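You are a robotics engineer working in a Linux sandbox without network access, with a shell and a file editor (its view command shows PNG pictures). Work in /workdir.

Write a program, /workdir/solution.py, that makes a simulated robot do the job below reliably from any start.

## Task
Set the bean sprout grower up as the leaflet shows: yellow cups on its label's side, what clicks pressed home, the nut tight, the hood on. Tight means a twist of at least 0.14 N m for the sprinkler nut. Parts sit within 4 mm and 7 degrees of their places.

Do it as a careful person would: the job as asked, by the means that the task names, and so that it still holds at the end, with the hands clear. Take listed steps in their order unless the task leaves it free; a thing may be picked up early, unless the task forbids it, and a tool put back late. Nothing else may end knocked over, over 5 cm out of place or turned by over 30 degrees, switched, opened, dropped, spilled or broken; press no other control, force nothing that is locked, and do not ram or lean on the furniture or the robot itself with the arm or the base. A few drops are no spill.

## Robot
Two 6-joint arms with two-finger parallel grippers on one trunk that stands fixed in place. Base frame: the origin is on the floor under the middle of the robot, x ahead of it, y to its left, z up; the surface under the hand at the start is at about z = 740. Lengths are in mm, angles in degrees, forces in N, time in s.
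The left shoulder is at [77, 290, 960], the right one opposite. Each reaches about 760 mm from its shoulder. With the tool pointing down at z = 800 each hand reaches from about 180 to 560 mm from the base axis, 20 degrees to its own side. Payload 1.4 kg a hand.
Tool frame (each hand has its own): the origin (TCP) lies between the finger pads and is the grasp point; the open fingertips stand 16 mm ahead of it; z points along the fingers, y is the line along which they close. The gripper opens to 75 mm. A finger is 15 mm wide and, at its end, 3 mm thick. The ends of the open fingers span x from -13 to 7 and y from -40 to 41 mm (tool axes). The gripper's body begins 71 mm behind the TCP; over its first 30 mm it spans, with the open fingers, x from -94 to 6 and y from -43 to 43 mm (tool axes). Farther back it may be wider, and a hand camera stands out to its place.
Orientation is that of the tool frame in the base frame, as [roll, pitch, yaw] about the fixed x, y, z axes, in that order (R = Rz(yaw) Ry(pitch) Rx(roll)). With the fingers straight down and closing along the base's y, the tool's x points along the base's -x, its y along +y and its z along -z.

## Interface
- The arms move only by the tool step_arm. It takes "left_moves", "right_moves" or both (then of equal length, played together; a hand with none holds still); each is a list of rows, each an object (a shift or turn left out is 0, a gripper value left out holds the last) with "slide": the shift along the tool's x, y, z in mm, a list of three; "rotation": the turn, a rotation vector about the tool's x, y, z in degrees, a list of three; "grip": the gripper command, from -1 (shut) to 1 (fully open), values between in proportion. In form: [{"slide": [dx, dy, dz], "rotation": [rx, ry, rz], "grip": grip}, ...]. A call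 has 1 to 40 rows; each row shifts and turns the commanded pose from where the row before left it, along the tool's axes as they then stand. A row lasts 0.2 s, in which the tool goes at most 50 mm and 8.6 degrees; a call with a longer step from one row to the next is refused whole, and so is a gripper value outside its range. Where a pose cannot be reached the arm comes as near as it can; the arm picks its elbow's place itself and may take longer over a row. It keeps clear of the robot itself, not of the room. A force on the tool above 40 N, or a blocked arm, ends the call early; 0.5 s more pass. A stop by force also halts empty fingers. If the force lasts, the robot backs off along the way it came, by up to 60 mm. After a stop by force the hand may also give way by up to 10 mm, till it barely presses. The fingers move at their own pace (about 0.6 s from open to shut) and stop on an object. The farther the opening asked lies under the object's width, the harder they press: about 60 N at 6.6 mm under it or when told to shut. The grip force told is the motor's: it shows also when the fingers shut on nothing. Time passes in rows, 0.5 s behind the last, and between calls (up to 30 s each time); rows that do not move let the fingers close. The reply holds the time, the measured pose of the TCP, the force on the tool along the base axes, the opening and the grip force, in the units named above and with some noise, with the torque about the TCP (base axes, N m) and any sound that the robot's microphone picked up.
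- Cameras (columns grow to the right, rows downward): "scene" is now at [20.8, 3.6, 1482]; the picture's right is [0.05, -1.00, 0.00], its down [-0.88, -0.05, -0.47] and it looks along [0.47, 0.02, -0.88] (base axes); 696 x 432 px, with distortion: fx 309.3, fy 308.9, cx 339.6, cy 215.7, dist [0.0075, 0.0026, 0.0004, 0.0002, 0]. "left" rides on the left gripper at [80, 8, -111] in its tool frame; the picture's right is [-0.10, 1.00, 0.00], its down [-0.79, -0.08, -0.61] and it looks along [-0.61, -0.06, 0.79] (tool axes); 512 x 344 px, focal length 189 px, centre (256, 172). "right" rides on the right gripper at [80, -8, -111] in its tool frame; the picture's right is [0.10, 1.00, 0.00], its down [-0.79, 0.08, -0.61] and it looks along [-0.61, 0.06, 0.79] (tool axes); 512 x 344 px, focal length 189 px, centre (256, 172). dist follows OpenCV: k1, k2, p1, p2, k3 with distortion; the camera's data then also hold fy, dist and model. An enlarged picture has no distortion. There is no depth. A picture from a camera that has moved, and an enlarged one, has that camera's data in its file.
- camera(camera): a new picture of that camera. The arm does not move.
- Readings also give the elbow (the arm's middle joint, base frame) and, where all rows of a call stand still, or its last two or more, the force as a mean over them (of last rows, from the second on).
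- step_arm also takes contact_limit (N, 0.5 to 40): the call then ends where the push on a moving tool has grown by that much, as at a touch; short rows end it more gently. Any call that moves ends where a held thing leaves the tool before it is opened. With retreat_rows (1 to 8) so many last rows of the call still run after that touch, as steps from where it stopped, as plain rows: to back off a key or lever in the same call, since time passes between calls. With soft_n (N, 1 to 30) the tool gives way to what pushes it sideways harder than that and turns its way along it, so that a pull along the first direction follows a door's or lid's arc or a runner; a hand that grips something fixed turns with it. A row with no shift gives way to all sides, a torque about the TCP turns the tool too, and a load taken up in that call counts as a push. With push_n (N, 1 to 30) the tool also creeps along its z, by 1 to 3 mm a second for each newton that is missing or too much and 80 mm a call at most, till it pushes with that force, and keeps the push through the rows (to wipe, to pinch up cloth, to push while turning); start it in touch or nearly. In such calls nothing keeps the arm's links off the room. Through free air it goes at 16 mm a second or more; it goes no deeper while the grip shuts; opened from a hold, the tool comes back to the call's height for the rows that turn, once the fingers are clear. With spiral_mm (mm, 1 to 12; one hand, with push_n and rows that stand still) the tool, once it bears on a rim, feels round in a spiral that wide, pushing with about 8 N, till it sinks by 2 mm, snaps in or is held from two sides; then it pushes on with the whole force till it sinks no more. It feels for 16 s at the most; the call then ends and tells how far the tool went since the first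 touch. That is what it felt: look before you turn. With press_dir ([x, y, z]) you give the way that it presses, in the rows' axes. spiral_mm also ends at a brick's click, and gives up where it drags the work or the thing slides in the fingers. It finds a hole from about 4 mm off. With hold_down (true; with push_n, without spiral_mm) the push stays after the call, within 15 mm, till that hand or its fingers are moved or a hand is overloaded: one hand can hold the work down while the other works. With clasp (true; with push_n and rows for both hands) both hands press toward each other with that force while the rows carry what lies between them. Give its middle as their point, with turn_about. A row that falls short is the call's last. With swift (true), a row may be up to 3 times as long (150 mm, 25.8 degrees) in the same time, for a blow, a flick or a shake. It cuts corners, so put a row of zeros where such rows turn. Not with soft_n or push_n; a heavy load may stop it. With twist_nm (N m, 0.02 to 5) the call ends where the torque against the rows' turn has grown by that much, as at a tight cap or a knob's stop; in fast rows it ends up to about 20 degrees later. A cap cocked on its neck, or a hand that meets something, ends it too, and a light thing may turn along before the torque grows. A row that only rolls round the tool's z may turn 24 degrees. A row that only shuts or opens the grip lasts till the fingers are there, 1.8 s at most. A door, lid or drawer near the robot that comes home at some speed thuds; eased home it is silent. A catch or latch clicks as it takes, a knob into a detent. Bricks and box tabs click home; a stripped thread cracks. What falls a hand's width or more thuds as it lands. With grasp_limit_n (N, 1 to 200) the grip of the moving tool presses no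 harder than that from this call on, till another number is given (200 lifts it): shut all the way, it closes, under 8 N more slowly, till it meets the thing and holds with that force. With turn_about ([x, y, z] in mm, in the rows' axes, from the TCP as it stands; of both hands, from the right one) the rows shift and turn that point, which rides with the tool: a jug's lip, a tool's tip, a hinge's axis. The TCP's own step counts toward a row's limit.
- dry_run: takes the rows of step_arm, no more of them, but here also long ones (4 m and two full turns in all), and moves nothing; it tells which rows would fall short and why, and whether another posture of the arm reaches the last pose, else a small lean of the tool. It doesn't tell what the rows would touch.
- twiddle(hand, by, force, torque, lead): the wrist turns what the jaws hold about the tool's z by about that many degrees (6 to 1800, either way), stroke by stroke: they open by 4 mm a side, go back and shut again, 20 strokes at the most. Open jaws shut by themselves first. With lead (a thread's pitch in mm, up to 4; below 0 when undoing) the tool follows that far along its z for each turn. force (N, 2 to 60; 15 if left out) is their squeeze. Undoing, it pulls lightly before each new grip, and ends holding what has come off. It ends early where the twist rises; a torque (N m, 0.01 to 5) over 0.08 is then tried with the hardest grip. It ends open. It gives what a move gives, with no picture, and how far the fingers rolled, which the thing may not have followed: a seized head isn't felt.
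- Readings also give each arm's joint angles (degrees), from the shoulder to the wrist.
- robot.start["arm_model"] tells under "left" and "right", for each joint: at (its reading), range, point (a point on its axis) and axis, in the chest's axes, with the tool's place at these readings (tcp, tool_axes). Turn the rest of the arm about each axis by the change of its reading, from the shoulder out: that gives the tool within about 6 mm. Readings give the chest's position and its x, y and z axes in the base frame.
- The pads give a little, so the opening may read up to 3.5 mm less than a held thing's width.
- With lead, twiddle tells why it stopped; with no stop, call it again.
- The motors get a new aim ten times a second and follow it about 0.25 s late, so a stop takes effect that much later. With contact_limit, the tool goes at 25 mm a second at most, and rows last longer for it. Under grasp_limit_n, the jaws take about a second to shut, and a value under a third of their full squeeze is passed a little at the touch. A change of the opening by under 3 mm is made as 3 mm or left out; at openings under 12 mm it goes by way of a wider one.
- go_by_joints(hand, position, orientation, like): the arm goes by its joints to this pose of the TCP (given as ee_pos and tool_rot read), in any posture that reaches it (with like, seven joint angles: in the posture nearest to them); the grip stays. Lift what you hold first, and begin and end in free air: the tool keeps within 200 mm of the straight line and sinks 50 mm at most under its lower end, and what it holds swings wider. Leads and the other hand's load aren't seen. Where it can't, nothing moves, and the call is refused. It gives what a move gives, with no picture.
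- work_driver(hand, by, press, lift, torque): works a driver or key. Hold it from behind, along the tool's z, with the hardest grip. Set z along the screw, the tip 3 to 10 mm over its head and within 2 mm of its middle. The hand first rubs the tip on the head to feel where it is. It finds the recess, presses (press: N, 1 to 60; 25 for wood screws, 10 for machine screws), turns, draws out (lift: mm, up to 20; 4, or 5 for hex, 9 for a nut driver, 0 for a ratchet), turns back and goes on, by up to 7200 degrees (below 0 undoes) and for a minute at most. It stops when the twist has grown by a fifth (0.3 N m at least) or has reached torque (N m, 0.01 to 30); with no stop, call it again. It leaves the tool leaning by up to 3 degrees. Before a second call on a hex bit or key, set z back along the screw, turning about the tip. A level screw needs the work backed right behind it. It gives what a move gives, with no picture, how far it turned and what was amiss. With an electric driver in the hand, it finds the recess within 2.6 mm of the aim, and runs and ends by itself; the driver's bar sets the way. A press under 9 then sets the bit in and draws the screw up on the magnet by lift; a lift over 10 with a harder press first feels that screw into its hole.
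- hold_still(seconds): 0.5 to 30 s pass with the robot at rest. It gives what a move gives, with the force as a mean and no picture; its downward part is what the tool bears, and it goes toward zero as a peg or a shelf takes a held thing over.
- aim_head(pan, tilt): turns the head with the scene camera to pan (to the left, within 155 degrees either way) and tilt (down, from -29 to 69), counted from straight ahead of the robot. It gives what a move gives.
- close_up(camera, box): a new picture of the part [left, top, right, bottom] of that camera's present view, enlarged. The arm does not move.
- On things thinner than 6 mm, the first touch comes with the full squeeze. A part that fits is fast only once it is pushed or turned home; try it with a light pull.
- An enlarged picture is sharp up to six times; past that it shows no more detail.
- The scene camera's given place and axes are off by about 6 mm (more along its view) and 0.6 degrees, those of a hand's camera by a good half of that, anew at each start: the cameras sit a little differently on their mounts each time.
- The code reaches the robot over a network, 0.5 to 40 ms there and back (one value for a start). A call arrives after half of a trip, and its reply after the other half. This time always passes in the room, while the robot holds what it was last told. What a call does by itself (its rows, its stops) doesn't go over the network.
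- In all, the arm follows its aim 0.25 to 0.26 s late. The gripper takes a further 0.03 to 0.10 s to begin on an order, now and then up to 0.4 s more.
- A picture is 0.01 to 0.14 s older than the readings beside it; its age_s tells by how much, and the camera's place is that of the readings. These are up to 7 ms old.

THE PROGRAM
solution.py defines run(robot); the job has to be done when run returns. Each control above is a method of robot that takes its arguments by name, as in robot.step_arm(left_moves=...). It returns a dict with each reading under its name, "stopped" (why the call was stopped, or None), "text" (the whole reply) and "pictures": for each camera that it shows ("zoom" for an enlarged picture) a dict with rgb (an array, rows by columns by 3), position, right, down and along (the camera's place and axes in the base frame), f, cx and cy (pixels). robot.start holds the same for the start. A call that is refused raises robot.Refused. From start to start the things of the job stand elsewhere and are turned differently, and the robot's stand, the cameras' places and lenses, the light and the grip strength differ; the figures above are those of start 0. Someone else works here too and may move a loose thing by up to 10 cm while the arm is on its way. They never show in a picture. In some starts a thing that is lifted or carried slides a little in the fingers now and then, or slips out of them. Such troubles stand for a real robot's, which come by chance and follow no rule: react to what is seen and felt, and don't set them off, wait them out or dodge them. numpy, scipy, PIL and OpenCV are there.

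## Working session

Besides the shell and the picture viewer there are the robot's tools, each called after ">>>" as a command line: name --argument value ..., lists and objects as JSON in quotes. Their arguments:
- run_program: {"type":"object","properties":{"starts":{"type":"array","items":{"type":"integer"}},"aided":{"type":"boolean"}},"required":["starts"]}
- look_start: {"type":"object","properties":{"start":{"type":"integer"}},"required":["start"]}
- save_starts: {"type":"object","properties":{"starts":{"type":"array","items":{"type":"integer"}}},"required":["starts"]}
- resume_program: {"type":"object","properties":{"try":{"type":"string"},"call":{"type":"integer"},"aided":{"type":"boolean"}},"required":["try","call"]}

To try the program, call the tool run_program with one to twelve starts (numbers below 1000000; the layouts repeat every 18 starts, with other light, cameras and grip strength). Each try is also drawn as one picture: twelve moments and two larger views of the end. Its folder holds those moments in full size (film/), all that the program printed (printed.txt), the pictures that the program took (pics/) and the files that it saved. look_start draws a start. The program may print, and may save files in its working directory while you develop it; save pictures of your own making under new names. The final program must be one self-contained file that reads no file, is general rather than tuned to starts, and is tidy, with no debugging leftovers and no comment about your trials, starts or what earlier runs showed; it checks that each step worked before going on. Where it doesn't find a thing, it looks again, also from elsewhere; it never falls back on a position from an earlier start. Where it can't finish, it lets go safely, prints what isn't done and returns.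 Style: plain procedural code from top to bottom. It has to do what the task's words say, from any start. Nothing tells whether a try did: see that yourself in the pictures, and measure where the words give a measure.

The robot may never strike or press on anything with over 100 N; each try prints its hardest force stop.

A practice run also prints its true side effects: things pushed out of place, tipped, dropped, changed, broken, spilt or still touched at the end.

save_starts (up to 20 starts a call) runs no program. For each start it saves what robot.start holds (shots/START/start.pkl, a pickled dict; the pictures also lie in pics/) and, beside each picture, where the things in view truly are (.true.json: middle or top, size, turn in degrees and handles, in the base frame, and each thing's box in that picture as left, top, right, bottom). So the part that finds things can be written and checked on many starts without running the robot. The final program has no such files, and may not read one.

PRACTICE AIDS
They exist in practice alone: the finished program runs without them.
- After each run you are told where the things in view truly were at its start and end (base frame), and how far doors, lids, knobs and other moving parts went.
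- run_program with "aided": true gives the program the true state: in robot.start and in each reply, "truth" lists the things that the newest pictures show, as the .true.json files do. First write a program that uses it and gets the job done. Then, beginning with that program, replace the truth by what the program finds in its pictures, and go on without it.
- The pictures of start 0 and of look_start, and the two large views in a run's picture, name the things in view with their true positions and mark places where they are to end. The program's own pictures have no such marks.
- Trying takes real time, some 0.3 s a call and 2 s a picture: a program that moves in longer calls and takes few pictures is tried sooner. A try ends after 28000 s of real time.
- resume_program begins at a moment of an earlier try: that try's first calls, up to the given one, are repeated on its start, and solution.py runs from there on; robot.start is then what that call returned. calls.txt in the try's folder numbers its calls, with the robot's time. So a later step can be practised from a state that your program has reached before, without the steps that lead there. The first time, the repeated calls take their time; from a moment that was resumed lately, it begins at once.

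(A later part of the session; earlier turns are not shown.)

```bash
cd /workdir && cat src/4_arm.py
```

```text
# ---------------------------------------------------------------- moving the soft arms

ARMS, THINGS, SCENE, HEARD = {}, {}, {}, []
STIFFNESS = np.array([80, 80, 80, 10, 10, 10.0])     # N m per radian
UP = np.array([0, 0, 1.0])


class Trouble(Exception):
    """A step did not go as it should."""


def told_pose(reply, hand):
    return frame(reply[hand + '_ee_pos'], Rotation.from_euler('xyz', reply[hand + '_tool_rot'], degrees=True).as_matrix())


def new_arm(robot, hand):
    """q: joints as read; aim: as ordered; sag and band: middle and half width of the lag that friction leaves;
    bias: what the readings of the joints and the arm's place are off by, and spread its covariance."""
    T, view = told_pose(robot.start, hand), make_view(robot.start['pictures'][hand])
    q, mount = inverse(hand, T)[0], inv(T) @ view['pose']
    return dict(robot=robot, hand=hand, q=q, aim=q, width=robot.start[hand + '_width'], held=None, grip=None,
                sag=np.array([0, -0.2, -0.1, 0, 0, 0]), band=np.array([0.2, 1.3, 0.62, 0.75, 0.55, 0.6]),
                bias=np.zeros(9), spread=np.diag(np.square([1.2, 1.2, 1.2, 2.2, 2.2, 3.5, 4, 4, 4])),
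                told_mount=mount, mount=mount, lens=view)


def tool(arm, q=None):
    """Where the tool truly is, at the present or other joint readings."""
    return shifted(forward(arm['hand'], (arm['q'] if q is None else q) + arm['bias'][:6]), arm['bias'][6:])


def joints(arm, T):
    """The joint readings at which the tool truly has these poses, and the room that is left."""
    q = inverse(arm['hand'], shifted(T, -arm['bias'][6:]))
    read = q[0] - arm['bias'][:6]
    limits = np.minimum(read - JOINT_LOW, JOINT_HIGH - read).min(-1)
    return read, np.minimum(np.minimum(q[1] + 3, limits), read[..., 2] - 22)


def rates(arm, point, q=None):
    """How a point that rides with the tool moves (mm) and the tool turns (degrees), per degree of each joint."""
    J = jacobian(arm['hand'], (arm['q'] if q is None else q) + arm['bias'][:6], point - arm['bias'][6:])
    return np.vstack([np.radians(J[:3]), J[3:]])


def order(arm, control, **arguments):
    reply = getattr(arm['robot'], control)(**arguments)
    for each in ARMS.values():
        each['q'] = inverse(each['hand'], told_pose(reply, each['hand']))[0]
        each['width'], each['twist'] = reply[each['hand'] + '_width'], reply[each['hand'] + '_moment'][2]
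    HEARD.extend(word for word in ('pop', 'snap', 'click', 'crack') if word in str(reply.get('heard')))
    log_reply(arm, control, reply)  #D
    return reply


def go_by_joints(arm, q):
    T = forward(arm['hand'], q)
    order(arm, 'go_by_joints', hand=arm['hand'], position=T[:3, 3].tolist(),
          orientation=Rotation.from_matrix(T[:3, :3]).as_euler('xyz', degrees=True).tolist())
    arm['aim'] = q


def send(arm, aims, width=None, pressing=False, **how):
    """Order the joints through these aims, and the fingers to a width. Gives whether a click was heard."""
    rows, pose, click = [], forward(arm['hand'], arm['aim']), False
    for aim in aims:
        step = inv(pose) @ forward(arm['hand'], aim)
        count = 1 + int(max(np.linalg.norm(step[:3, 3]) / 44, np.linalg.norm(rotvec(step[:3, :3])) / 7.6))
        for T in forward(arm['hand'], np.linspace(arm['aim'], aim, count + 1)[1:]):
            step, pose = (inv(pose) @ T).round(9), T
            rows.append(dict(slide=step[:3, 3].tolist(), rotation=rotvec(step[:3, :3]).tolist()))
        arm['aim'] = aim
    if width is not None:
        rows[0]['grip'] = float(np.clip(width / 37.5 - 1, -1, 1))
    for k in range(0, len(rows), 40):
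        reply = order(arm, 'step_arm', **{arm['hand'] + '_moves': rows[k:k + 40]}, **how)
        click = click or clicked(reply)
        if reply['stopped']:
            go_by_joints(arm, arm['q'] + arm['sag'])
            if pressing:
                break
            raise Trouble('the %s arm was stopped: %s' % (arm['hand'], reply['stopped']))
    if not pressing and (np.abs(arm['q'] - arm['aim']) > [5, 5, 5, 9, 9, 9]).any():
        go_by_joints(arm, arm['q'] + arm['sag'])
        raise Trouble('the %s arm fell short' % arm['hand'])
    return click


def clicked(reply):
    return any(word in str(reply.get('heard')) for word in ('snap', 'click'))


def learn_lag(arm, way):
    miss = np.clip(arm['aim'] - arm['q'] - arm['sag'] - way * arm['band'], -1.5, 1.5) * np.abs(way)
    arm['sag'] = arm['sag'] + miss * np.where(np.abs(miss) > 0.35, 0.7, 0.35)
    arm['band'] = np.maximum(arm['band'] + 0.1 * np.clip(miss, -0.3, 0.3) * way, 0.1)


def glide(arm, path, rest=2, width=None, free=True):
    """Take the joints along a path, each ordered ahead by its lag. free: nothing is touched at the end."""
    q, ahead, aims, run = arm['q'], arm['aim'] - arm['q'], [], np.zeros(6)
    for goal in path:
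        way = np.sign(goal - q) * (np.abs(goal - q) > 0.02)
        ahead = np.where(way != 0, arm['sag'] + way * arm['band'], ahead)
        run = np.where(way * run < 0, 0, run) + goal - q
        aims.append(goal + ahead)
        q = goal
    text = send(arm, aims + aims[-1:] * rest, width)
    if free:
        learn_lag(arm, np.sign(run) * (np.abs(run) > 0.6))
    return text


def straight(arm, T, stride=12, **how):
    """Move the tool along a straight line, stride mm a row."""
    here = tool(arm)
    step = inv(here) @ T
    count = 1 + int(max(np.linalg.norm(step[:3, 3]) / stride, np.linalg.norm(rotvec(step[:3, :3])) / 5))
    path, room = joints(arm, between(here, T, np.arange(1, count + 1) / count))
    if room.min() < -4:
        raise Trouble('out of the %s arm\'s reach' % arm['hand'])
    return glide(arm, path, **how)


def settle(arm, T, tolerance=1.5):
    """Move the tool to a pose, and again where the pads come to rest too far off it."""
    for _ in range(4):
        straight(arm, T, 6)
        miss = apply(inv(T) @ tool(arm), [0, 0, 9]) - [0, 0, 9]
        note('miss', miss)  #D
        if np.abs(miss).max() < tolerance:
            return


def nudge(arm, step):
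    """Turn some joints by a little while the others rest; a very small turn gets a run-up, to slide and not stick."""
    way, middle = np.sign(step), arm['q'] + arm['sag']
    small = way * (np.abs(step) < 0.45)
    run_up = [middle - small * (arm['band'] + 0.5)] * 2 if small.any() else []
    send(arm, run_up + [middle + step + way * arm['band']] * 4)
    learn_lag(arm, way)


def press(arm, point, force):
    """Push straight down through a point that rides with the tool; a force of 0 takes the push off."""
    wind = np.degrees(np.degrees(rates(arm, point)[2]) * -force / 1000 / STIFFNESS)
    aim = arm['q'] + arm['sag'] + wind + np.clip(4 * wind, -arm['band'], arm['band'])
    return send(arm, list(np.linspace(arm['aim'], aim, 4)[1:]) + [aim], pressing=True)


def feel_in(arm, force):
    """Feel round in a spiral until the held part sinks, and push it on. Gives whether a click was heard."""
    down = -tool(arm)[2, :3]
    reply = order(arm, 'step_arm', **{arm['hand'] + '_moves': [{}] * 5}, push_n=force, spiral_mm=4, press_dir=down.tolist())
    go_by_joints(arm, arm['q'] + arm['sag'])
    return clicked(reply)


def set_fingers(arm, width, squeeze=200):
    send(arm, [arm['aim']], width, grasp_limit_n=squeeze)


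# ---------------------------------------------------------------- finding a way

def in_the_way(arm, *leave_out):
    return [t for t in THINGS.values() if t is not arm['held'] and not any(t is other for other in leave_out)]


def load_balls(arm):
    balls = hand_balls(arm['hand'], arm['width'])
    if arm['held'] is None:
        return balls
    load = part_balls(arm['held']['kind'])
    return np.vstack([balls, np.c_[apply(inv(arm['grip']), load[:, :3]), load[:, 3]]])


def backed_off(arm, T):
    """Joint angles for the pose itself and for poses above it and nearer the shoulder."""
    inward = np.r_[unit(shoulder(arm['hand'])[:2] - T[:2, 3]), 0]
    q, room = joints(arm, shifted(T, np.array([up * UP + back * inward for up in (0, 35, 70, 110, 150, 200)
                                                for back in (0, 50, 120, -50)])))
    return np.vstack([q[:1], q[1:][room[1:] > 2]])


def spaced(arm, corners, stride):
    """Joint angles along the corners, the tool at most stride mm and a few degrees from one to the next."""
    poses, path = tool(arm, np.array(corners)), []
    for a, b, A, B in zip(corners, corners[1:], poses, poses[1:]):
        count = max(np.linalg.norm(B[:3, 3] - A[:3, 3]) / stride, np.linalg.norm(rotvec(A[:3, :3].T @ B[:3, :3])) / 7,
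                    np.abs(b - a).max() / 9)
        path += list(np.linspace(a, b, int(np.ceil(count)) + 1)[1:])
    return np.array(path + [corners[-1]])


def travel(arm, T, width=None, margin=22):
    """Take the tool to a pose by the shortest of some ways that keep clear of everything."""
    goal, room = joints(arm, T)
    if room < -4:
        raise Trouble('out of the %s arm\'s reach' % arm['hand'])
    balls, things = load_balls(arm), in_the_way(arm)
    if width is not None:
        balls = np.vstack([balls, hand_balls(arm['hand'], width)])
    ends = np.array([tool(arm), T])
    end_gaps = gaps(ends, balls, things)

    def shortfall(a, b):
        poses = tool(arm, spaced(arm, [a, b], 16))
        away = np.linalg.norm(poses[:, None, :3, 3] - ends[:, :3, 3], axis=2)
        wanted = np.minimum((end_gaps + 0.3 * away[..., None] - 2).min(1), margin)
        return max(0, (wanted - gaps(poses, balls, things)).max())

    outs, ins = backed_off(arm, ends[0]), backed_off(arm, T)
    out_points, in_points = tool(arm, outs)[:, :3, 3], tool(arm, ins)[:, :3, 3]
    length = (np.linalg.norm(out_points - ends[0, :3, 3], axis=1)[:, None] + np.linalg.norm(in_points - T[:3, 3], axis=1)
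              + np.linalg.norm(out_points[:, None] - in_points, axis=2))
    lack = np.maximum.outer([shortfall(arm['q'], q) for q in outs], [shortfall(q, goal) for q in ins])
    best, best_cost = None, np.inf
    for k in np.argsort(length + 60 * lack, axis=None)[:150]:
        i, j = np.unravel_index(k, length.shape)
        if length[i, j] + 60 * lack[i, j] >= best_cost:
            break
        lack[i, j] = max(lack[i, j], shortfall(outs[i], ins[j]))
        if length[i, j] + 60 * lack[i, j] < best_cost:
            best, best_cost = (i, j), length[i, j] + 60 * lack[i, j]
    note('travel', arm['hand'], T[:3, 3], 'len %.0f lack %.1f' % (length[best], lack[best]))  #D
    if lack[best] > margin - 6:
        raise Trouble('no free way for the %s arm' % arm['hand'])
    path = spaced(arm, [arm['q'], outs[best[0]], ins[best[1]], goal], 40 if arm['held'] is None else 28)
    glide(arm, path, width=width)


def park(arm):
    T = tool_pose([230, 480 * SIDE[arm['hand']], 1020], 0, 0)
    if np.linalg.norm(tool(arm)[:3, 3] - T[:3, 3]) > 40:
        travel(arm, T)


def park_others(arm):
    for other in ARMS.values():
        if other is not arm:
            park(other)
```

```bash
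cd /workdir && cat src/7_job.py
```

```text
# ---------------------------------------------------------------- choosing a grip

LEANS = np.arange(-35, 56, 5)
SPARE = 14          # how much wider than a part the fingers open


def grip_pose(kind, yaw, lean):
    """The tool's pose in the part's frame, with the lowest corner of the fingertips at the part's tip height."""
    part, lean = PARTS[kind], np.asarray(lean, float)
    c, s = np.cos(np.radians(lean)), np.sin(np.radians(lean))
    height = part['tips'] + np.max([(z - 9) * c + x * s for x, z in ((4.2, 16), (6, 11), (-7, 16), (-22, -4))], 0)
    at = np.stack([part['out'] + 0 * height, 0 * height, height], -1)
    return frame(R=turn(2, yaw)) @ tool_pose(at, 0, lean) @ frame([0, 0, -9])


def awkwardness(arm, poses, lift, width, things):
    """How ill each tool pose suits, with the way back along the fingers and a lift (inf: it cannot be done)."""
    ways = [poses, poses @ frame([0, 0, -40]), shifted(poses, lift * UP)]
    q, room = joints(arm, np.array(ways))
    room = room.min(0)
    cost = np.where(room > 2, 0.3 * np.maximum(16 - room, 0) ** 2 + (q[0, ..., 4] / 14) ** 2 + (q[0, ..., 5] / 35) ** 2, np.inf)
    cost += np.maximum(165 - (poses @ arm['mount'])[..., 0, 3], 0)
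    able = np.isfinite(cost)
    if able.any():
        gap = np.min([gaps(T[able], hand_balls(arm['hand'], width), things) for T in ways], 0)
        cost[able] += np.where(gap.min(1) > 0.3, (np.maximum(12 - gap, 0) ** 2).sum(1), np.inf)
    return cost


def choose_grip(arm, thing, seat, rise):
    """The best grip for taking a thing to its seat: its cost, the grip, and the seat turned to suit the arm."""
    part = PARTS[thing['kind']]
    yaws = np.arange(0, 360, 6 if part['facets'] == 36 else 5)
    grips = grip_pose(thing['kind'], yaws, LEANS[:, None])
    others, width = in_the_way(arm, thing), part['width'] + SPARE
    take = awkwardness(arm, thing['pose'] @ grips, part['free'] + 8, width, others + [thing])
    take[:, yaws % part['facets'] != 0] = np.inf
    put = awkwardness(arm, seat @ grips, rise, width, others + [dict(thing, pose=seat)])
    same = (yaws[:, None] - yaws) % part['repeat'] == 0
    cost = np.where(same, take[:, :, None] + put[:, None], np.inf) + (((LEANS - 22) / 5) ** 2)[:, None, None]
    lean, at_take, at_put = np.unravel_index(cost.argmin(), cost.shape)
    note('grip', arm['hand'], thing['name'], 'lean', LEANS[lean], 'yaw', yaws[at_take], yaws[at_put], 'cost %.0f %.0f %.0f' % (cost.min(), take[lean, at_take], put[lean, at_put]))  #D
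    return cost.min(), grips[lean, at_take], yaws[at_put] - yaws[at_take]


# ---------------------------------------------------------------- taking and fitting a part

def take(arm, thing, grip):
    part, shape = PARTS[thing['kind']], SHAPES[thing['kind']]
    width = min(part['width'] + SPARE, 75)
    travel(arm, thing['pose'] @ grip @ frame([0, 0, -40]), width)
    T = sight(arm, hand_view(arm, outline(thing), 22), shape, thing['pose'], [3, 3, 1.5, 1, 1, 2], screens(arm, thing))
    if T is None:
        raise Trouble('the %s is not where it was' % thing['name'])
    thing['pose'] = T
    straight(arm, T @ grip @ frame([0, 0, -6]))
    view = hand_view(arm, outline(thing), 6)
    T, score, _ = locate(view, shape, [thing['pose']], 5, [1.5, 1.5, 1.5, 0.5, 0.5, 0.7], screens(arm, thing), 1)
    show('near', view, [(shape, T)], screens(arm, thing), score, (inv(thing['pose']) @ T)[:3, 3], (inv(T @ grip) @ tool(arm))[:3, 3])  #D
    if score < 0.3:
        raise Trouble('the %s is not between the fingers' % thing['name'])
    thing['pose'] = T
    settle(arm, T @ grip)
    set_fingers(arm, 0, part['squeeze'])
    note('width', arm['width'])  #D
    if not part['width'] - 8 < arm['width'] < part['width'] + 2.5:
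        set_fingers(arm, width)
        raise Trouble('the fingers did not close on the %s' % thing['name'])
    seen = inv(tool(arm)) @ thing['pose']
    pads = apply(seen, grip[:3, 3] + 9 * grip[:3, 2])
    square_on = rotmat(np.degrees(np.cross(seen[:3, :3] @ grip[:3, 1] if part['facets'] > 5 else
                                           unit(np.array([0, 1, 0]) - seen[:3, 2] * seen[1, 2]), [0, 1, 0])))
    arm['held'], arm['grip'] = thing, inv(frame(pads * [1, 0, 1], square_on) @ frame(-pads) @ seen)
    straight(arm, shifted(tool(arm), (part['free'] + 8) * thing['pose'][:3, 2]), 8)
    check_load(arm)


def landing(arm, tip, height):
    """The joints and the place of a point on the tool, once the shoulder alone has lowered it to a height."""
    q = arm['q'].copy()
    for _ in range(3):
        point = apply(tool(arm, q), tip)
        q[1] += (height - point[2]) / rates(arm, point, q)[2, 1]
    return q, point


def line_up(arm, mouth, play):
    """Trim the wrist until lowering the shoulder would bring the part's foot onto the mouth."""
    tip = inv(arm['grip'])[:3, 3]
    for _ in range(12):
        q, point = landing(arm, tip, mouth[2])
        miss = (mouth - point)[:2]
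        note('line', miss, 'gap %.1f' % (apply(tool(arm), tip)[2] - mouth[2]))  #D
        if np.linalg.norm(miss) < play:
            return
        J = rates(arm, point, q)
        J = J[:2] - np.outer(J[:2, 1], J[2] / J[2, 1])
        step = np.zeros(6)
        step[[3, 4]] = np.linalg.solve(J[:, [3, 4]], miss)
        if abs(step[4]) < 0.3:
            step[4], step[[3, 5]] = 0, np.linalg.solve(J[:, [3, 5]], miss)
        nudge(arm, np.clip(step, -2, 2) * (np.abs(step) * np.linalg.norm(J, axis=0) > 0.55 * play))


def poise(arm, seat, height):
    """Bring the part to where the shoulder alone lowers it to this height over its seat."""
    over = seat @ frame([0, 0, height])
    q = joints(arm, over @ arm['grip'])[0]
    q[1] += 6.5 / rates(arm, over[:3, 3], q)[2, 1]
    straight(arm, tool(arm, q), 8)


def height_over(arm, seat):
    return (inv(seat) @ tool(arm) @ inv(arm['grip']))[2, 3]


def look_at_work(arm, base):
    """Find the base and the held part afresh."""
    wide = sight_grower(arm, outline(base), 10)
    near = check_load(arm)
    blockers = screens(arm, base)
    T, score, info = refine([wide, near], SHAPES[base['kind']], base['pose'], [1, 1, 0.5, 0.3, 0.3, 0.5], blockers, (5, 4, 3, 3, 2, 2))
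    show('base', wide, [(SHAPES[base['kind']], T)], blockers, score, (inv(base['pose']) @ T)[:3, 3], np.sqrt(np.diag(np.linalg.inv(info + 1e-2 * np.eye(6)))))  #D
    base['pose'] = T


def press_home(arm, most):
    """Press what the fingers hold down, harder and harder till it clicks, and ease off."""
    for force in (3, 6, 10, 15, 20, 25, 30):
        if force > most or press(arm, apply(tool(arm), [0, 0, 9]), force):
            break
        note('press', force, tool(arm)[:3, 3])  #D
    press(arm, apply(tool(arm), [0, 0, 9]), 0)


def insert(arm, base, place):
    """Bring the held part into its place, which is given in the frame of the base."""
    thing = arm['held']
    part = PARTS[thing['kind']]
    entry, click = part['entry'], False
    travel(arm, base['pose'] @ place @ frame([0, 0, entry + 22]) @ arm['grip'])
    check_load(arm)
    sight_grower(arm, outline(THINGS['tank']))
    for attempt in range(6):
        poise(arm, base['pose'] @ place, entry)
        look_at_work(arm, base)
        seat = base['pose'] @ place
        mouth = apply(seat, [0, 0, entry])
        line_up(arm, mouth, part['play'])
        q = landing(arm, inv(arm['grip'])[:3, 3], mouth[2] - 9)[0]
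        aim = q + arm['sag'] + np.eye(6)[1] * arm['band']
        send(arm, list(np.linspace(arm['q'] + arm['sag'], aim, 5)) + [aim])
        where(arm, seat, 'lowered')  #D
        if height_over(arm, seat) > entry - 4:
            press(arm, mouth, 3)
            where(arm, seat, 'pushed')  #D
            press(arm, mouth, 0)
            where(arm, seat, 'eased')  #D
        if height_over(arm, seat) > entry - 3:
            click = feel_in(arm, 12)
            where(arm, seat, 'felt')  #D
        if height_over(arm, seat) < entry - 3:
            break
    else:
        raise Trouble('the %s does not go in' % thing['name'])
    if not click:
        straight(arm, seat @ frame([0, 0, -2]) @ arm['grip'], 6, free=False)
        where(arm, seat, 'down')  #D
        if height_over(arm, seat) > 6:
            click = feel_in(arm, 12)
            where(arm, seat, 'felt')  #D
    press_home(arm, 0 if click else part['press'])
    where(arm, seat, 'eased')  #D
    return seat


def let_go(arm):
    thing = arm['held']
    thing['pose'] = tool(arm) @ inv(arm['grip'])
    arm['held'] = None
    set_fingers(arm, min(PARTS[thing['kind']]['width'] + SPARE, 75))
    straight(arm, tool(arm) @ frame([0, 0, -40]))


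def fit(thing, base, place):
    seat, rise = base['pose'] @ place, PARTS[thing['kind']]['entry'] + (110 if thing['kind'] == 'hood' else 22)
    plans = {hand: choose_grip(arm, thing, seat, rise) for hand, arm in ARMS.items()}
    hand = min(plans, key=lambda h: plans[h][0])
    cost, grip, yaw = plans[hand]
    if not np.isfinite(cost):
        raise Trouble('no grip takes the %s to its place' % thing['name'])
    arm, place = ARMS[hand], place @ frame(R=turn(2, yaw))
    park_others(arm)
    take(arm, thing, grip)
    if thing['kind'] == 'hood':
        cover(arm, base['pose'] @ place)
    else:
        insert(arm, base, place)
    let_go(arm)
    thing['pose'] = base['pose'] @ place
    view = hand_view(arm, outline(thing), 25)
    wide = sight_grower(arm, outline(THINGS['tank']))
    view['pose'] = wide['pose']
    thing['pose'] = base['pose'] @ place
    T, score, _ = locate(view, SHAPES[thing['kind']], [thing['pose']], 8, [2, 2, 3, 1, 1, 2], screens(arm, thing))
    show('placed', view, [(SHAPES[thing['kind']], T)], screens(arm, thing), score, (inv(base['pose']) @ T)[:3, 3], rotvec((inv(thing['pose']) @ T)[:3, :3]))  #D
    thing['pose'], thing['fitted'] = T, True


# ---------------------------------------------------------------- the nut

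NUT_OPEN = 42


def choose_stroke():
    """The arm, the lean, the first heading and the length of the best stroke for turning the nut."""
    yaws, leans, options = np.arange(-180, 180, 3), np.arange(20, 51, 5), []
    things = [t for t in THINGS.values() if t['kind'] not in ('nut', 'cross', 'riser')]
    for arm in ARMS.values():
        for lean in leans:
            poses = frame(THINGS['nut']['pose'][:3, 3]) @ grip_pose('nut', yaws, lean + 0 * yaws)
            able = (joints(arm, poses)[1] > 8) & (gaps(poses, hand_balls(arm['hand'], NUT_OPEN), things).min(1) > 5)
            for span in np.split(yaws[able], np.flatnonzero(np.diff(yaws[able]) > 3) + 1):
                if len(span) > 14:
                    length = min(np.ptp(span), 162)
                    options.append((length - 2 * lean + 0.01 * np.ptp(span), arm, lean, span.mean() + length / 2, length))
    if not options:
        raise Trouble('no arm can turn the nut')
    return max(options, key=lambda option: option[0])[1:]


def look_at_nut(arm):
    """Find the nut and the cross afresh. Gives the gap that is left between them."""
    nut, cross = THINGS['nut'], THINGS['cross']
    view, height = hand_view(arm, outline(cross), 6), nut['pose'][2, 3] - cross['pose'][2, 3]
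    N, score, _ = locate(view, SHAPES['nut'], [nut['pose'] @ frame(R=turn(2, a)) for a in (0, 9, 18, 27)], 12,
                         [2, 2, 2, 0.3, 0.3, 6], hand_faces(arm), 4, 5)
    show('nut', view, [(SHAPES['nut'], N)], hand_faces(arm), score, (inv(nut['pose']) @ N)[:3, 3], heading(N))  #D
    nut['pose'] = N
    C, cross_score, _ = locate(view, SHAPES['cross'], N @ frame([0, 0, -height], turn(2, np.arange(0, 90, 4))), 2.5,
                               [0.1, 0.1, 2, 0.3, 0.3, 4], screens(arm, cross), 3, 5)
    shift = C[:3, 3] - cross['pose'][:3, 3]
    show('cross', view, [(SHAPES['cross'], C)], screens(arm, cross), cross_score, shift, heading(C))  #D
    if min(score, cross_score) < 0.35:
        raise Trouble('the nut and the cross are not seen on the riser')
    for thing in fitted():
        thing['pose'] = shifted(thing['pose'], shift)
    nut['pose'], cross['pose'] = (frame(T[:3, 3], turn(2, heading(T))) for T in (N, C))
    return N[2, 3] - C[2, 3] - 10


def stroke(arm, lean, first, end, most, rate):
    """Grip the nut by the flats nearest to the first heading and turn it on, by rate degrees a row.

    Gives the twist that is read at the end."""
    nut = THINGS['nut']['pose']
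    middle, yaw = nut[:3, 3] + 1.2 * UP, first - (first - heading(nut)) % 36
    angles = np.linspace(0, min(most, yaw - end), 2 + int(min(most, yaw - end) / rate))
    poses = frame(middle) @ grip_pose('nut', yaw - angles, lean + 0 * angles)
    settle(arm, poses[0])
    set_fingers(arm, 0, 25 if rate > 4 else 50)
    if not 23 < arm['width'] < 32:
        raise Trouble('the fingers did not close on the nut')
    glide(arm, joints(arm, poses[1:])[0], rest=0, free=False)
    twist = arm['twist']
    note('stroke %.0f by %.0f rate %.1f twist %.2f w %.1f' % (yaw, angles[-1], rate, twist, arm['width']), DEV['reply'][arm['hand'] + '_wrist_force'], arm['aim'] - arm['q'], 'dz %.1f' % (tool(arm)[2, 3] - poses[-1, 2, 3]))  #D
    send(arm, [arm['aim']] * 5)
    press(arm, middle, 0)
    if HEARD[-1:] == ['pop']:
        press_home(arm, 25)
    set_fingers(arm, NUT_OPEN)
    back = np.linspace(yaw - angles[-1], first - 18, 2 + int(abs(first - 18 - yaw + angles[-1]) / 7))
    glide(arm, joints(arm, frame(middle + 3 * UP) @ grip_pose('nut', back, lean + 0 * back))[0])
    return twist


def tighten():
    """Run the nut down till it is tight; the riser then turns along, until the cross is square with the tank."""
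    arm, lean, first, length = choose_stroke()
    note('strokes', arm['hand'], lean, first, length)  #D
    park_others(arm)
    start = grip_pose('nut', first - 18, lean)
    travel(arm, frame(THINGS['nut']['pose'][:3, 3]) @ start @ frame([0, 0, -40]), NUT_OPEN)
    sight_grower(arm, outline(THINGS['tank']))
    straight(arm, frame(THINGS['nut']['pose'][:3, 3] + 4 * UP) @ start)
    idle, tight = [], False
    for _ in range(60):
        if tight:
            sight_grower(arm, outline(THINGS['tank']), 0)
        gap = look_at_nut(arm)
        skew = (heading(THINGS['cross']['pose']) - heading(THINGS['tank']['pose']) + 3) % 90 - 3
        robot = arm['robot']; truth_nut(robot, gap, skew)  #D
        if tight and skew < 3:
            return straight(arm, tool(arm) @ frame([0, 0, -40]))
        twist = stroke(arm, lean, first, first - length, skew if tight else length, 7 if gap > 1 and not tight else 2.5)
        if twist > (np.median(idle) if len(idle) > 2 else 0.1) + 0.2 and gap < 2.5:
            tight = True
        elif gap > 1:
            idle.append(twist)
    raise Trouble('the nut does not get tight')


# ---------------------------------------------------------------- the hood

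def see_hood(arm, hood, reach):
    """Learn from the scene camera how the hood stands over the tank."""
    tank, group = THINGS['tank'], fitted()
    hood['pose'] = tool(arm) @ inv(arm['grip'])
    view = scene_view(np.vstack([outline(hood), outline(tank)]), 8 + reach)
    blockers = np.concatenate([hand_faces(arm), faces_of([hood])])
    T, score, _ = locate(view, grower_shape(), [tank['pose']], reach, np.array([1, 1, 0.5, 0.03, 0.03, 0.3]) * reach / 3, blockers)
    show('scenetank', view, [(grower_shape(), T)], blockers, score, (inv(tank['pose']) @ T)[:3, 3], rotvec((inv(tank['pose']) @ T)[:3, :3]))  #D
    SCENE['pose'] = view['pose'] = tank['pose'] @ inv(T) @ view['pose']
    blockers = np.concatenate([hand_faces(arm), faces_of(group)])
    draws = np.random.default_rng(0).normal(size=(8, 3)) * reach / 8
    guesses = [hood['pose']] + [hood['pose'] @ frame([0, 0, 0], rotmat(w)) for w in draws]
    H, hood_score, _ = locate(view, SHAPES['hood'], guesses, reach, np.array([1, 1, 1, 0.5, 0.5, 0.5]) * reach / 3, blockers)
    show('scenehood', view, [(SHAPES['hood'], H)], blockers, hood_score, (inv(hood['pose']) @ H)[:3, 3], (inv(tank['pose']) @ H)[:3, 3], rotvec((inv(tank['pose']) @ H)[:3, :3]))  #D
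    if min(score, hood_score) < 0.25:
        raise Trouble('the hood is not seen over the tank')
    hood['pose'], arm['grip'] = H, inv(H) @ tool(arm)


def misfit(thing, seat):
    """How far the corners of a thing lie from where they would on the seat: sideways, and upward."""
    corners = oblong(90, 90, 0)
    miss = apply(inv(seat) @ thing['pose'], corners) - corners
    return np.abs(miss[:, :2]).max(), miss[:, 2].max()


def cover(arm, seat):
    """Lower the hood over the grower onto the tank's shoulder."""
    hood = arm['held']
    travel(arm, seat @ frame([0, 0, 115]) @ arm['grip'], margin=15)
    see_hood(arm, hood, 24)
    straight(arm, seat @ frame([0, 0, 110]) @ arm['grip'], 8)
    for _ in range(4):
        for _ in range(5):
            straight(arm, seat @ frame([0, 0, 21]) @ arm['grip'], 8)
            see_hood(arm, hood, 9)
            note('misfit', misfit(hood, seat))  #D
            if misfit(hood, seat)[0] < 2:
                break
        straight(arm, seat @ frame([0, 0, -2]) @ arm['grip'], 4, free=False)
        where(arm, seat, 'down')  #D
        if height_over(arm, seat) > 5:
            feel_in(arm, 12)
            where(arm, seat, 'felt')  #D
        press_home(arm, PARTS['hood']['press'])
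        see_hood(arm, hood, 9)
        note('misfit', misfit(hood, seat))  #D
        if max(misfit(hood, seat)) < 4:
            return
    raise Trouble('the hood does not go on')


def get_bearings(arm):
    """Calibrate the arm on the tank."""
    find_mount(arm)
    middle = apply(THINGS['tank']['pose'], [0, 0, 150])
    out = middle[:2] - shoulder(arm['hand'])[:2]
    poses = tool_pose(middle - 40 * np.r_[unit(out), 0], np.degrees(np.arctan2(out[1], out[0])), np.arange(15, 55, 3))
    travel(arm, poses[np.argmax(joints(arm, poses)[1] > 8)], margin=50)
    sight_grower(arm, outline(THINGS['tank']), 40)
    sight_grower(arm, outline(THINGS['tank']), 5)
    note('bias', arm['bias'])  #D


def run(robot):
    begin_log(robot)  #D
    if not resume(robot):
        for hand in SIDE:
            ARMS[hand] = new_arm(robot, hand)
        for hand, arm in ARMS.items():
            go_by_joints(arm, inverse(hand, tool_pose([230, 480 * SIDE[hand], 1020], 0, 0))[0])
        robot.aim_head(pan=0, tilt=56)
        survey(robot)
        get_bearings(ARMS['left'])
        park(ARMS['left'])
        get_bearings(ARMS['right'])
    T = THINGS
    lens = make_view(robot.camera(camera='scene')['pictures']['scene']); SCENE.update(robot=robot, lens=lens, pose=lens['pose'])
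    steps = [('cap', 'tank', [0, -48, 6.5]), ('pump', 'tank', [0, 0, 6.5]), ('deck', 'tank', [0, 0, 40]),
             ('riser', 'deck', [0, 0, -14])]
    for colour, x in (('green', 40), ('yellow', -40)):
        names = sorted((n for n in T if n.startswith(colour)), key=lambda n: -T[n]['pose'][1, 3])
        steps += [(n, 'deck', [x, y, -7]) for n, y in zip(names, (40, -40))]
    cups = [s[0] for s in steps[4:]]
    weights = sorted((n for n in T if n.startswith('weight')), key=lambda n: -T[n]['pose'][1, 3])
    steps += [(weights[k], cup, [0, 0, 40]) for k, cup in zip((0, 3, 1, 2), cups)]
    steps += [('cross', 'riser', [0, 0, 82]), ('nut', 'riser', [0, 0, 99.5]), ('hood', 'tank', [0, 0, 37])]
    for name, base, at in steps[:STOP]:
        if T[name]['fitted']:
            if name == 'nut' and not SCENE.get('tight'):
                tighten(); SCENE['tight'] = True; checkpoint('tight')
            continue
        note('=====', name)  #D
        R = turn(2, 90 * round((heading(T['tank']['pose']) - heading(T[base]['pose'])) / 90)) if base in ('deck', 'tank') else turn(2, heading(T['tank']['pose']) - heading(T[base]['pose']))
        fit(T[name], T[base], frame(R @ at, R))
        if name == 'nut':
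            checkpoint('nuton')  #D
            tighten(); SCENE['tight'] = True
        checkpoint(name)  #D
```

```bash
cd /workdir && cat dev/hooks.py dev/truthsurvey.py dev/env.py dev/tools.py dev/s0.py dev/s1.py dev/s3.py
```

```text
# ================================================================ development hooks
import pickle, time
np.set_printoptions(precision=2, suppress=True, linewidth=200)
DEV = dict(n=0, calls=0, t=0, fits=[])
def note(*a):
    with open('trace.txt', 'a') as f: print('[%d %.0fs]' % (DEV['calls'], DEV['t']), *a, file=f)
def begin_log(robot):
    for name in ('step_arm', 'go_by_joints', 'close_up', 'camera', 'aim_head', 'hold_still', 'twiddle'):
        def wrap(f):
            def g(**k):
                DEV['calls'] += 1
                r = f(**k)
                if 'truth' in r: DEV['truth'] = r['truth']
                return r
            return g
        setattr(robot, name, wrap(getattr(robot, name)))
def log_reply(arm, control, reply):
    DEV['t'] = reply['t']; DEV['reply'] = reply
    extra = [l for l in reply['text'].split('\n') if l.split(':')[0] not in reply and 'joints allow' not in l and l.strip()]
    if np.abs(arm['q'] - arm['aim']).max() > 8 and control == 'step_arm':
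        note('LAG', arm['q'], arm['aim'], [l for l in reply['text'].split('\n') if not l.startswith(('left', 'right', 'chest', 'head'))], reply[arm['hand'] + '_wrist_force'])
    known = ('t', 'stopped', 'text', 'pictures', 'truth', 'chest position', 'chest axes', 'head pan, tilt')
    extra += ['%s=%s' % kv for kv in reply.items() if kv[0] not in known and not kv[0].startswith(('left', 'right'))]
    extra = [e for e in extra if not e.startswith(('stops so far', 'stopped in'))]
    if reply['stopped'] or extra: note('REPLY', control, reply['stopped'], extra)
def where(arm, seat, tag):
    D = inv(seat) @ tool(arm) @ inv(arm['grip']); r = DEV['reply']; h = arm['hand']
    note(tag, D[:3, 3], rotvec(D[:3, :3]), 'F', r[h + '_wrist_force'], 'w', arm['width'])
def show(tag, view, items, blockers, score, *more):
    DEV['n'] += 1
    im = np.ascontiguousarray((255 * (view['rgb'] / 255.) ** 0.7).astype(np.uint8)[..., ::-1])
    for shape, T in items:
        p, _ = edge_points(view, shape, T, blockers, 250)
        for u in pixels(view, apply(inv(view['pose']) @ T, p)):
            cv2.circle(im, tuple(np.round(u * 16).astype(int).tolist()), 8, (255, 255, 0), -1, cv2.LINE_AA, 4)
    cv2.imwrite('v%03d_%s.jpg' % (DEV['n'], tag), im)
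    note('v%03d' % DEV['n'], tag, '%.2f' % score, *more)
    with open('fits.pkl', 'ab') as f:
        pickle.dump(dict(n=DEV['n'], tag=tag, call=DEV['calls'], pose=view['pose'], T=items[0][1], score=score,
                         things={k: (t['kind'], t['pose'], t['fitted']) for k, t in THINGS.items()},
                         arms={h: dict(tool=tool(a), width=a['width'], q=a['q'], held=a['held'] and a['held']['name']) for h, a in ARMS.items()},
                         f=view['f'], centre=view['centre']), f)
def checkpoint(name):
    state = dict(calls=DEV['calls'], things=THINGS, scene={k: v for k, v in SCENE.items() if k not in ('robot', 'lens')},
                 arms={h: {k: (v if k != 'lens' else {a: v[a] for a in ('f', 'size', 'centre')}) for k, v in a.items() if k != 'robot'} for h, a in ARMS.items()})
    pickle.dump(state, open('state_%04d_%s.pkl' % (DEV['calls'], name.replace(' ', '_')), 'wb'))
    note('checkpoint', name)
STATE = None
def resume(robot):
    if STATE is None: return False
    import base64
    s = pickle.loads(base64.b64decode(STATE)); THINGS.update(s['things']); SCENE.update(s['scene']); SCENE['robot'] = robot; DEV['calls'] = s['calls']
    for h, a in s['arms'].items(): ARMS[h] = dict(a, robot=robot)
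    if 'robot' not in THINGS: THINGS['robot'] = dict(name='robot', kind='robot', pose=frame(), fitted=False)
    for t in THINGS.values(): t['solids'] = SOLIDS.get(t['kind'], t.get('solids'))
    return True
def truth_nut(robot, gap, skew):
    d = {t['name'][-5:]: t['yaw'] for t in DEV.get('truth', []) if any(k in t['name'] for k in ('nut', 'cross', 'tank', 'riser'))}
    note('gap %.2f skew %.1f' % (gap, skew), d, 'rel', (d.get('r nut', 0) - d.get(' pipe', 0) + 180) % 360 - 180)

def add(name, kind, pose):
    THINGS[name] = dict(name=name, kind=kind, pose=pose, solids=SOLIDS[kind], fitted=kind == 'tank')
def survey(robot):
    r = robot.camera(camera='scene'); count = {}
    K = {'cup deck': 'deck', 'soybean cup': 'yellow cup', 'mung bean cup': 'green cup', 'bean weight': 'weight', 'sprinkler cross': 'cross',
         'smoked hood': 'hood', 'drain cap': 'cap', 'water pump': 'pump', 'riser pipe': 'riser', 'sprinkler nut': 'nut'}
    for t in r['truth']:
        if t['name'] in K:
            n = K[t['name']]; kind = n.split()[-1]; count[n] = count.get(n, 0) + 1
            add(n + (' %d' % count[n] if kind in ('cup', 'weight') else ''), kind, frame(t['centre'][:2] + [t['foot_top_z'][0]], turn(2, t['yaw'] + 90)))
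    p = THINGS['riser']['pose'][:3, 3]
    add('holder', 'holder', frame(p)); add('tank', 'tank', frame(p + [30, -362, 0])); add('board', 'board', frame(p + [-30, -362, 0])); add('table', 'table', frame([500, 0, 740]))
    add('robot', 'robot', frame())
    SCENE['tank'] = THINGS['tank']['pose']
import sys
for f in ('src/1_kin.py','src/2_vis.py','src/3_parts.py','dev/tools.py'):
    s=open('/workdir/'+f).read()
    if f.endswith('2_vis.py'): s=s.replace("    return points[keep], unit(step[keep])","    view['dbg']=index[keep],share[keep]\n    return points[keep], unit(step[keep])")
    exec(s)
import json,glob,pickle,os,sys
from PIL import Image, ImageDraw
np.set_printoptions(precision=2,suppress=True,linewidth=200)
def loadpic(path):
    d=json.load(open(path[:-4]+'.json')); d['rgb']=np.array(Image.open(path).convert('RGB')); return d
def loadlog(run):
    L=pickle.load(open(run+'/log.pkl','rb'))
    files=sorted(f for f in glob.glob(run+'/pics/*.png') if not os.path.basename(f).startswith('000'))
    files.sort(key=lambda f:int(os.path.basename(f).split('_')[0]))
    ent=[e for e in L if e['name'] in('camera','close_up')]
    assert len(ent)==len(files),(len(ent),len(files))
    for e,f in zip(ent,files): e['file']=f
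    return L,ent
def overlay(view,items,scale=2,gamma=1.0,blockers=None):
    rgb=(255*(view['rgb']/255.)**gamma).astype(np.uint8)
    im=cv2.resize(rgb,None,fx=scale,fy=scale,interpolation=cv2.INTER_CUBIC)
    for shape,T in items:
        p,_=edge_points(view,shape,T,blockers,300)
        for u in (pixels(view,apply(inv(view['pose'])@T,p))+0.5)*scale-0.5:
            cv2.circle(im,tuple(np.round(u*16).astype(int)),10,(0,255,255),-1,cv2.LINE_AA,4)
    return im
def sheet(ims,out,cols=2,labels=None):
    W=max(i.shape[1] for i in ims);H=max(i.shape[0] for i in ims)
    m=Image.new('RGB',(W*cols,H*((len(ims)+cols-1)//cols)))
    for k,i in enumerate(ims):
        i=Image.fromarray(i)
        if labels: ImageDraw.Draw(i).text((2,2),str(labels[k]),fill=(255,0,255))
        m.paste(i,((k%cols)*W,(k//cols)*H))
    m.save(out)
def ray_z(view,uv,z,T=np.eye(4)):
    C=inv(T)@view['pose']; d=C[:3,:3]@np.r_[(np.array(uv)-view['centre'])/view['f'],1]
    return C[:3,3]+d*(z-C[2,3])/d[2]
def fit_dims(build,par,free,views,Ts,doubt,rounds=(6,5,4,3,3,2,2),blockers=None):
    par=dict(par)
    for span in rounds:
        S=build(**par);rows=[];off=[];wt=[]
        dS=[build(**{**par,k:par[k]+0.01}) for k in free]
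        for i,v in enumerate(views):
            p,d=edge_points(v,S,Ts[i],blockers[i] if blockers else None,700);ix,sh=v['dbg']
            C=inv(v['pose'])@Ts[i];seen=apply(C,p);uv,n=edge_normals(v,seen,d@C[:3,:3].T)
            o,w=find_edges(v,uv,n,span)
            pull=v['f']/seen[:,2:]*np.c_[n,-(n*seen[:,:2]).sum(1)/seen[:,2]]@C[:3,:3]
            J=np.zeros((len(p),len(free)+6*len(views)))
            for k,s in enumerate(dS):
                e=s['edges'][ix];J[:,k]=((e[:,0]+sh[:,None]*(e[:,1]-e[:,0])-p)/0.01*pull).sum(1)
            J[:,len(free)+6*i:len(free)+6*i+6]=np.c_[pull,np.radians(np.cross(p,pull))]
            rows.append(J);off.append(o);wt.append(w)
        J=np.concatenate(rows);o=np.concatenate(off);w0=np.concatenate(wt)
        P=np.diag(1/np.r_[np.full(len(free),1.5),np.tile(doubt,len(views))]**2);x=np.zeros(J.shape[1])
        for width in (.7*span,.4*span,.3*span):
            w=0.3*w0/(1+((o-J@x)/width)**2)**2;H=J.T@(w[:,None]*J)+P;x=np.linalg.solve(H,J.T@(w*o))
        for k,n in enumerate(free): par[n]+=x[k]
        for i in range(len(views)):
            s=x[len(free)+6*i:][:6];Ts[i]=Ts[i]@frame(s[:3],rotmat(s[3:]))
    sd=np.sqrt(np.diag(np.linalg.inv(H)))
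    print(' '.join('%s=%.2f(%.2f)'%(n,par[n],sd[k]) for k,n in enumerate(free)),'score %.2f'%np.mean(w0*np.exp(-((o-J@x)/1.2)**2)))
    return par,Ts
CAM={h:frame([80,8*s,-111],Rotation.from_matrix([[-.0975*s,-.787,-.6092],[.9952,-.077*s,-.0597*s],[0,-.6122,.7907]]).as_matrix()) for h,s in SIDE.items()}
def fit_shared(build,par,free,views,group,Ts,doubt,rounds=(6,5,4,3,3,2,2),blockers=None,extra=None,sd0=1.5,priors=None,count=500):
    """views[i] sees the shape build(**par,**extra[i]) at Ts[group[i]]"""
    par=dict(par);G=len(Ts);priors=priors or [T.copy() for T in Ts]
    for span in rounds:
        cache={};H=np.zeros((len(free)+6*G,)*2);data=[]
        for i,v in enumerate(views):
            ex=extra[i] if extra else {};key=str(ex);g=group[i]
            if key not in cache: cache[key]=build(**par,**ex),[build(**{**par,k:par[k]+0.002},**ex) for k in free]
            S,dS=cache[key]
            p,d=edge_points(v,S,Ts[g],blockers[i] if blockers else None,count);ix,sh=v['dbg']
            if len(p)<5: continue
            C=inv(v['pose'])@Ts[g];seen=apply(C,p);uv,n=edge_normals(v,seen,d@C[:3,:3].T)
            o,w=find_edges(v,uv,n,span)
            pull=v['f']/seen[:,2:]*np.c_[n,-(n*seen[:,:2]).sum(1)/seen[:,2]]@C[:3,:3]
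            J=np.zeros((len(p),len(free)+6))
            for k,s in enumerate(dS):
                if len(s['edges'])!=len(S['edges']): continue
                e=s['edges'][ix];J[:,k]=((e[:,0]+sh[:,None]*(e[:,1]-e[:,0])-p)/0.002*pull).sum(1)
            J[:,len(free):]=np.c_[pull,np.radians(np.cross(p,pull))]
            data.append((np.r_[np.arange(len(free)),len(free)+6*g+np.arange(6)],J,o,w))
        P=np.diag(1/np.r_[np.full(len(free),sd0),np.tile(doubt,G)]**2);x=np.zeros(len(P))
        back=np.r_[np.zeros(len(free)),np.concatenate([np.r_[(inv(T)@Q)[:3,3],rotvec((inv(T)@Q)[:3,:3])] for T,Q in zip(Ts,priors)])]
        for width in (.7*span,.4*span,.3*span):
            H=P.copy();b=P@back
            for ix,J,o,w0 in data:
                w=0.3*w0/(1+((o-J@x[ix])/width)**2)**2;H[np.ix_(ix,ix)]+=J.T@(w[:,None]*J);b[ix]+=J.T@(w*o)
            x=np.linalg.solve(H,b)
        for k,n in enumerate(free): par[n]+=x[k]
        for g in range(G):
            s=x[len(free)+6*g:][:6];Ts[g]=Ts[g]@frame(s[:3],rotmat(s[3:]))
    sd=np.sqrt(np.diag(np.linalg.inv(H)))
    sc=[np.mean(w0*np.exp(-((o-J@x[ix])/1.2)**2)) for ix,J,o,w0 in data]
    print(' '.join('%s=%.2f(%.2f)'%(n,par[n],sd[k]) for k,n in enumerate(free)),'score %.2f min %.2f'%(np.mean(sc),min(sc)))
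    return par,Ts
def loadfits(run):
    """fits of a run, each with its view"""
    F=[];f=open(run+'/fits.pkl','rb')
    while True:
        try: F.append(pickle.load(f))
        except EOFError: break
    calls=[int(l.split()[0]) for l in open(run+'/calls.txt') if l.split() and l.split()[-1]=='close_up']
    files=sorted(glob.glob(run+'/pics/*_zoom.png'),key=lambda f:int(os.path.basename(f).split('_')[0]))
    m=dict(zip(calls[::-1],files[::-1]))
    for e in F:
        c=max(k for k in m if k<=e['call']); e['file']=m[c]
    return {e['n']:e for e in F}
def fitview(e):
    return make_view(loadpic(e['file']),e['pose'])
exec(open('/workdir/dev/env.py').read())
STARTS=(0,2,3,4,6,7,9,14,15,16,17)
def load(s):
    L,ent=loadlog('runs/007_start%d'%s)
    pics=[(e['tag'],loadpic(e['file']),e.get('P')) for e in ent if e['args'].get('camera')=='scene']
    return pics,ent[0]['r']['truth']
def ground(view, uv, z):
    rays = np.c_[(np.asarray(uv) - view['centre']) / view['f'], np.ones(len(uv))] @ view['pose'][:3, :3].T
    return view['pose'][:3, 3] + rays * (z - view['pose'][2, 3]) / np.minimum(rays[:, 2:], -1e-3)
exec(open('/workdir/dev/s0.py').read())
import time
def tones(view, points):
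    uv = np.clip(pixels(view, apply(inv(view['pose']), points)).round().astype(int), 0, view['size'] - 1)
    return view['tone'][uv[..., 1], uv[..., 0]]
OUT={};ims=[]
for s in STARTS:
    pics,truth=load(s); t0=time.time()
    lens=make_view(pics[0][1]); tiles=[make_view(p) for t,p,_ in pics if t=='tile']
    grid=np.stack(np.meshgrid(np.arange(300,620,6),np.arange(-240,241,6),749),-1).reshape(-1,1,3)
    best=(-9,)
    for yaw in range(-12,13,3):
        inner,outer=(np.log(tones(lens,grid+oblong(170+d,410+d,0,per_side=24)@turn(2,yaw).T))@[-.5,1,-.5] for d in (-9,9))
        sc=np.clip(outer-inner,-0.1,0.1).mean(1)
        if sc.max()>best[0]: best=sc.max(),frame(grid[sc.argmax(),0],turn(2,yaw))
    T=best[1]
    T2,sc2,info=refine(tiles,SHAPES['board'],T,[20,20,8,1,1,2],None,(10,10,8,6,4,3,2,2),count=600)
    B=[t for t in truth if t['name']=='riser pipe'][0]['centre']; B=np.array([B[0]-30,B[1]-362,749])
    fix=frame(B)@inv(T2)
    pts=apply(T2,np.c_[np.random.default_rng(0).uniform(-1,1,(2000,2))*[165,405],np.zeros(2000)]); c=tones(lens,pts)-24
    res=[]
    for tag,p,Pt in pics:
        kind={'stank':'tank','smoked hood':'hood','cup deck':'deck','sprinkler cross':'cross'}.get(tag)
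        if kind:
            v=make_view(p); v['pose']=fix@v['pose']; z=757 if kind=='cross' else 749
            yaw0=[t['yaw']+90 for t in truth if t['name']==tag] or [0]
            G=frame([Pt[0],Pt[1],z],turn(2,yaw0[0])); F,c2,_=locate(v,SHAPES[kind],[G],10,[8,8,8,.1,.1,1]); res.append('%s %.2f %s'%(kind,c2,(F[:3,3]-G[:3,3]).round(1)))
    grey=np.median(c,0)
    print(s,'%.3f'%best[0],T[:3,3]-B,'sc %.2f'%(sc2),(T2[:3,3]-B).round(1),rotvec(T2[:3,:3]).round(2),grey,'%.1fs'%(time.time()-t0),'\n    ',*res)
    OUT[s]=fix,grey
    if s in(4,14): ims+=[overlay(v,[(SHAPES['board'],T2)],1,0.8) for v in tiles]
pickle.dump(OUT,open('dev/fix.pkl','wb'))
sheet(ims,'/tmp/a.png')
exec(open('/workdir/dev/s0.py').read())
FIX=pickle.load(open('dev/fix2.pkl','rb'))
import collections
D=collections.defaultdict(list)
def mask(view,faces):
    m=np.zeros(view['size'][::-1],np.uint8)
    for tri in pixels(view,apply(inv(view['pose']),faces)).round().astype(np.int32): cv2.fillConvexPoly(m,tri,1)
    return m
K={'stank':'tank','smoked hood':'hood','cup deck':'deck','sprinkler cross':'cross','riser pipe':'riser','soybean cup':'cup','mung bean cup':'cup','bean weight':'weight','drain cap':'cap','water pump':'pump','sprinkler nut':'nut'}
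for s in STARTS:
    pics,truth=load(s); fix,_=FIX[s]
    B=[t for t in truth if t['name']=='riser pipe'][0]['centre']; B=np.array([B[0]-30,B[1]-362,749])
    tiles=[make_view(p) for t,p,_ in pics if t=='tile']
    for v in tiles: v['pose']=fix@v['pose']
    def samp(P):
        out=[]
        for v in tiles:
            uv=pixels(v,apply(inv(v['pose']),P)).round().astype(int); ok=(uv>=0).all(1)&(uv<v['size']).all(1); out.append(v['tone'][uv[ok,1],uv[ok,0]]-24)
        return np.concatenate(out)
    rng=np.random.default_rng(0)
    c=samp(B+rng.uniform(-1,1,(3000,3))*[0,0,0]+np.c_[rng.uniform(-165,-50,3000),rng.uniform(-400,400,3000),np.zeros(3000)]); grey=np.median(c,0)
    D['board'].append((c+10)/(grey+10))
    D['table'].append((samp(B+np.c_[rng.uniform(-150,250,1000),rng.uniform(-520,-430,1000),np.full(1000,-9)])+10)/(grey+10))
    D['tableL'].append((samp(B+np.c_[rng.uniform(-150,0,1000),rng.uniform(430,540,1000),np.full(1000,-9)])+10)/(grey+10))
    for t in truth+[dict(name='stank',centre=list(B+[60,0,0]),foot_top_z=[749],tilt=0,yaw=-90)]:
        if t['name'] in K and t['tilt']==0:
            F=apply(frame(np.r_[t['centre'][:2],t['foot_top_z'][0]],turn(2,t['yaw']+90)),SHAPES[K[t['name']]]['faces'])
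            for v in tiles:
                m=cv2.erode(mask(v,F),np.ones((3,3)))>0
                px=(v['tone'][m]-14)/(grey+10)
                if len(px)>20: D[t['name']].append(px[rng.integers(len(px),size=300)])
for k,v in D.items():
    c=np.concatenate(v); hsv=cv2.cvtColor(c[None].astype(np.float32),cv2.COLOR_RGB2HSV)[0]
    h=(hsv[:,0]+60)%360-60
    print('%-16s'%k,'H',np.percentile(h,[3,20,50,80,97]).round(0),'S',np.percentile(hsv[:,1],[3,20,50,80,97]),'V',np.percentile(hsv[:,2],[3,20,50,80,97]))
```

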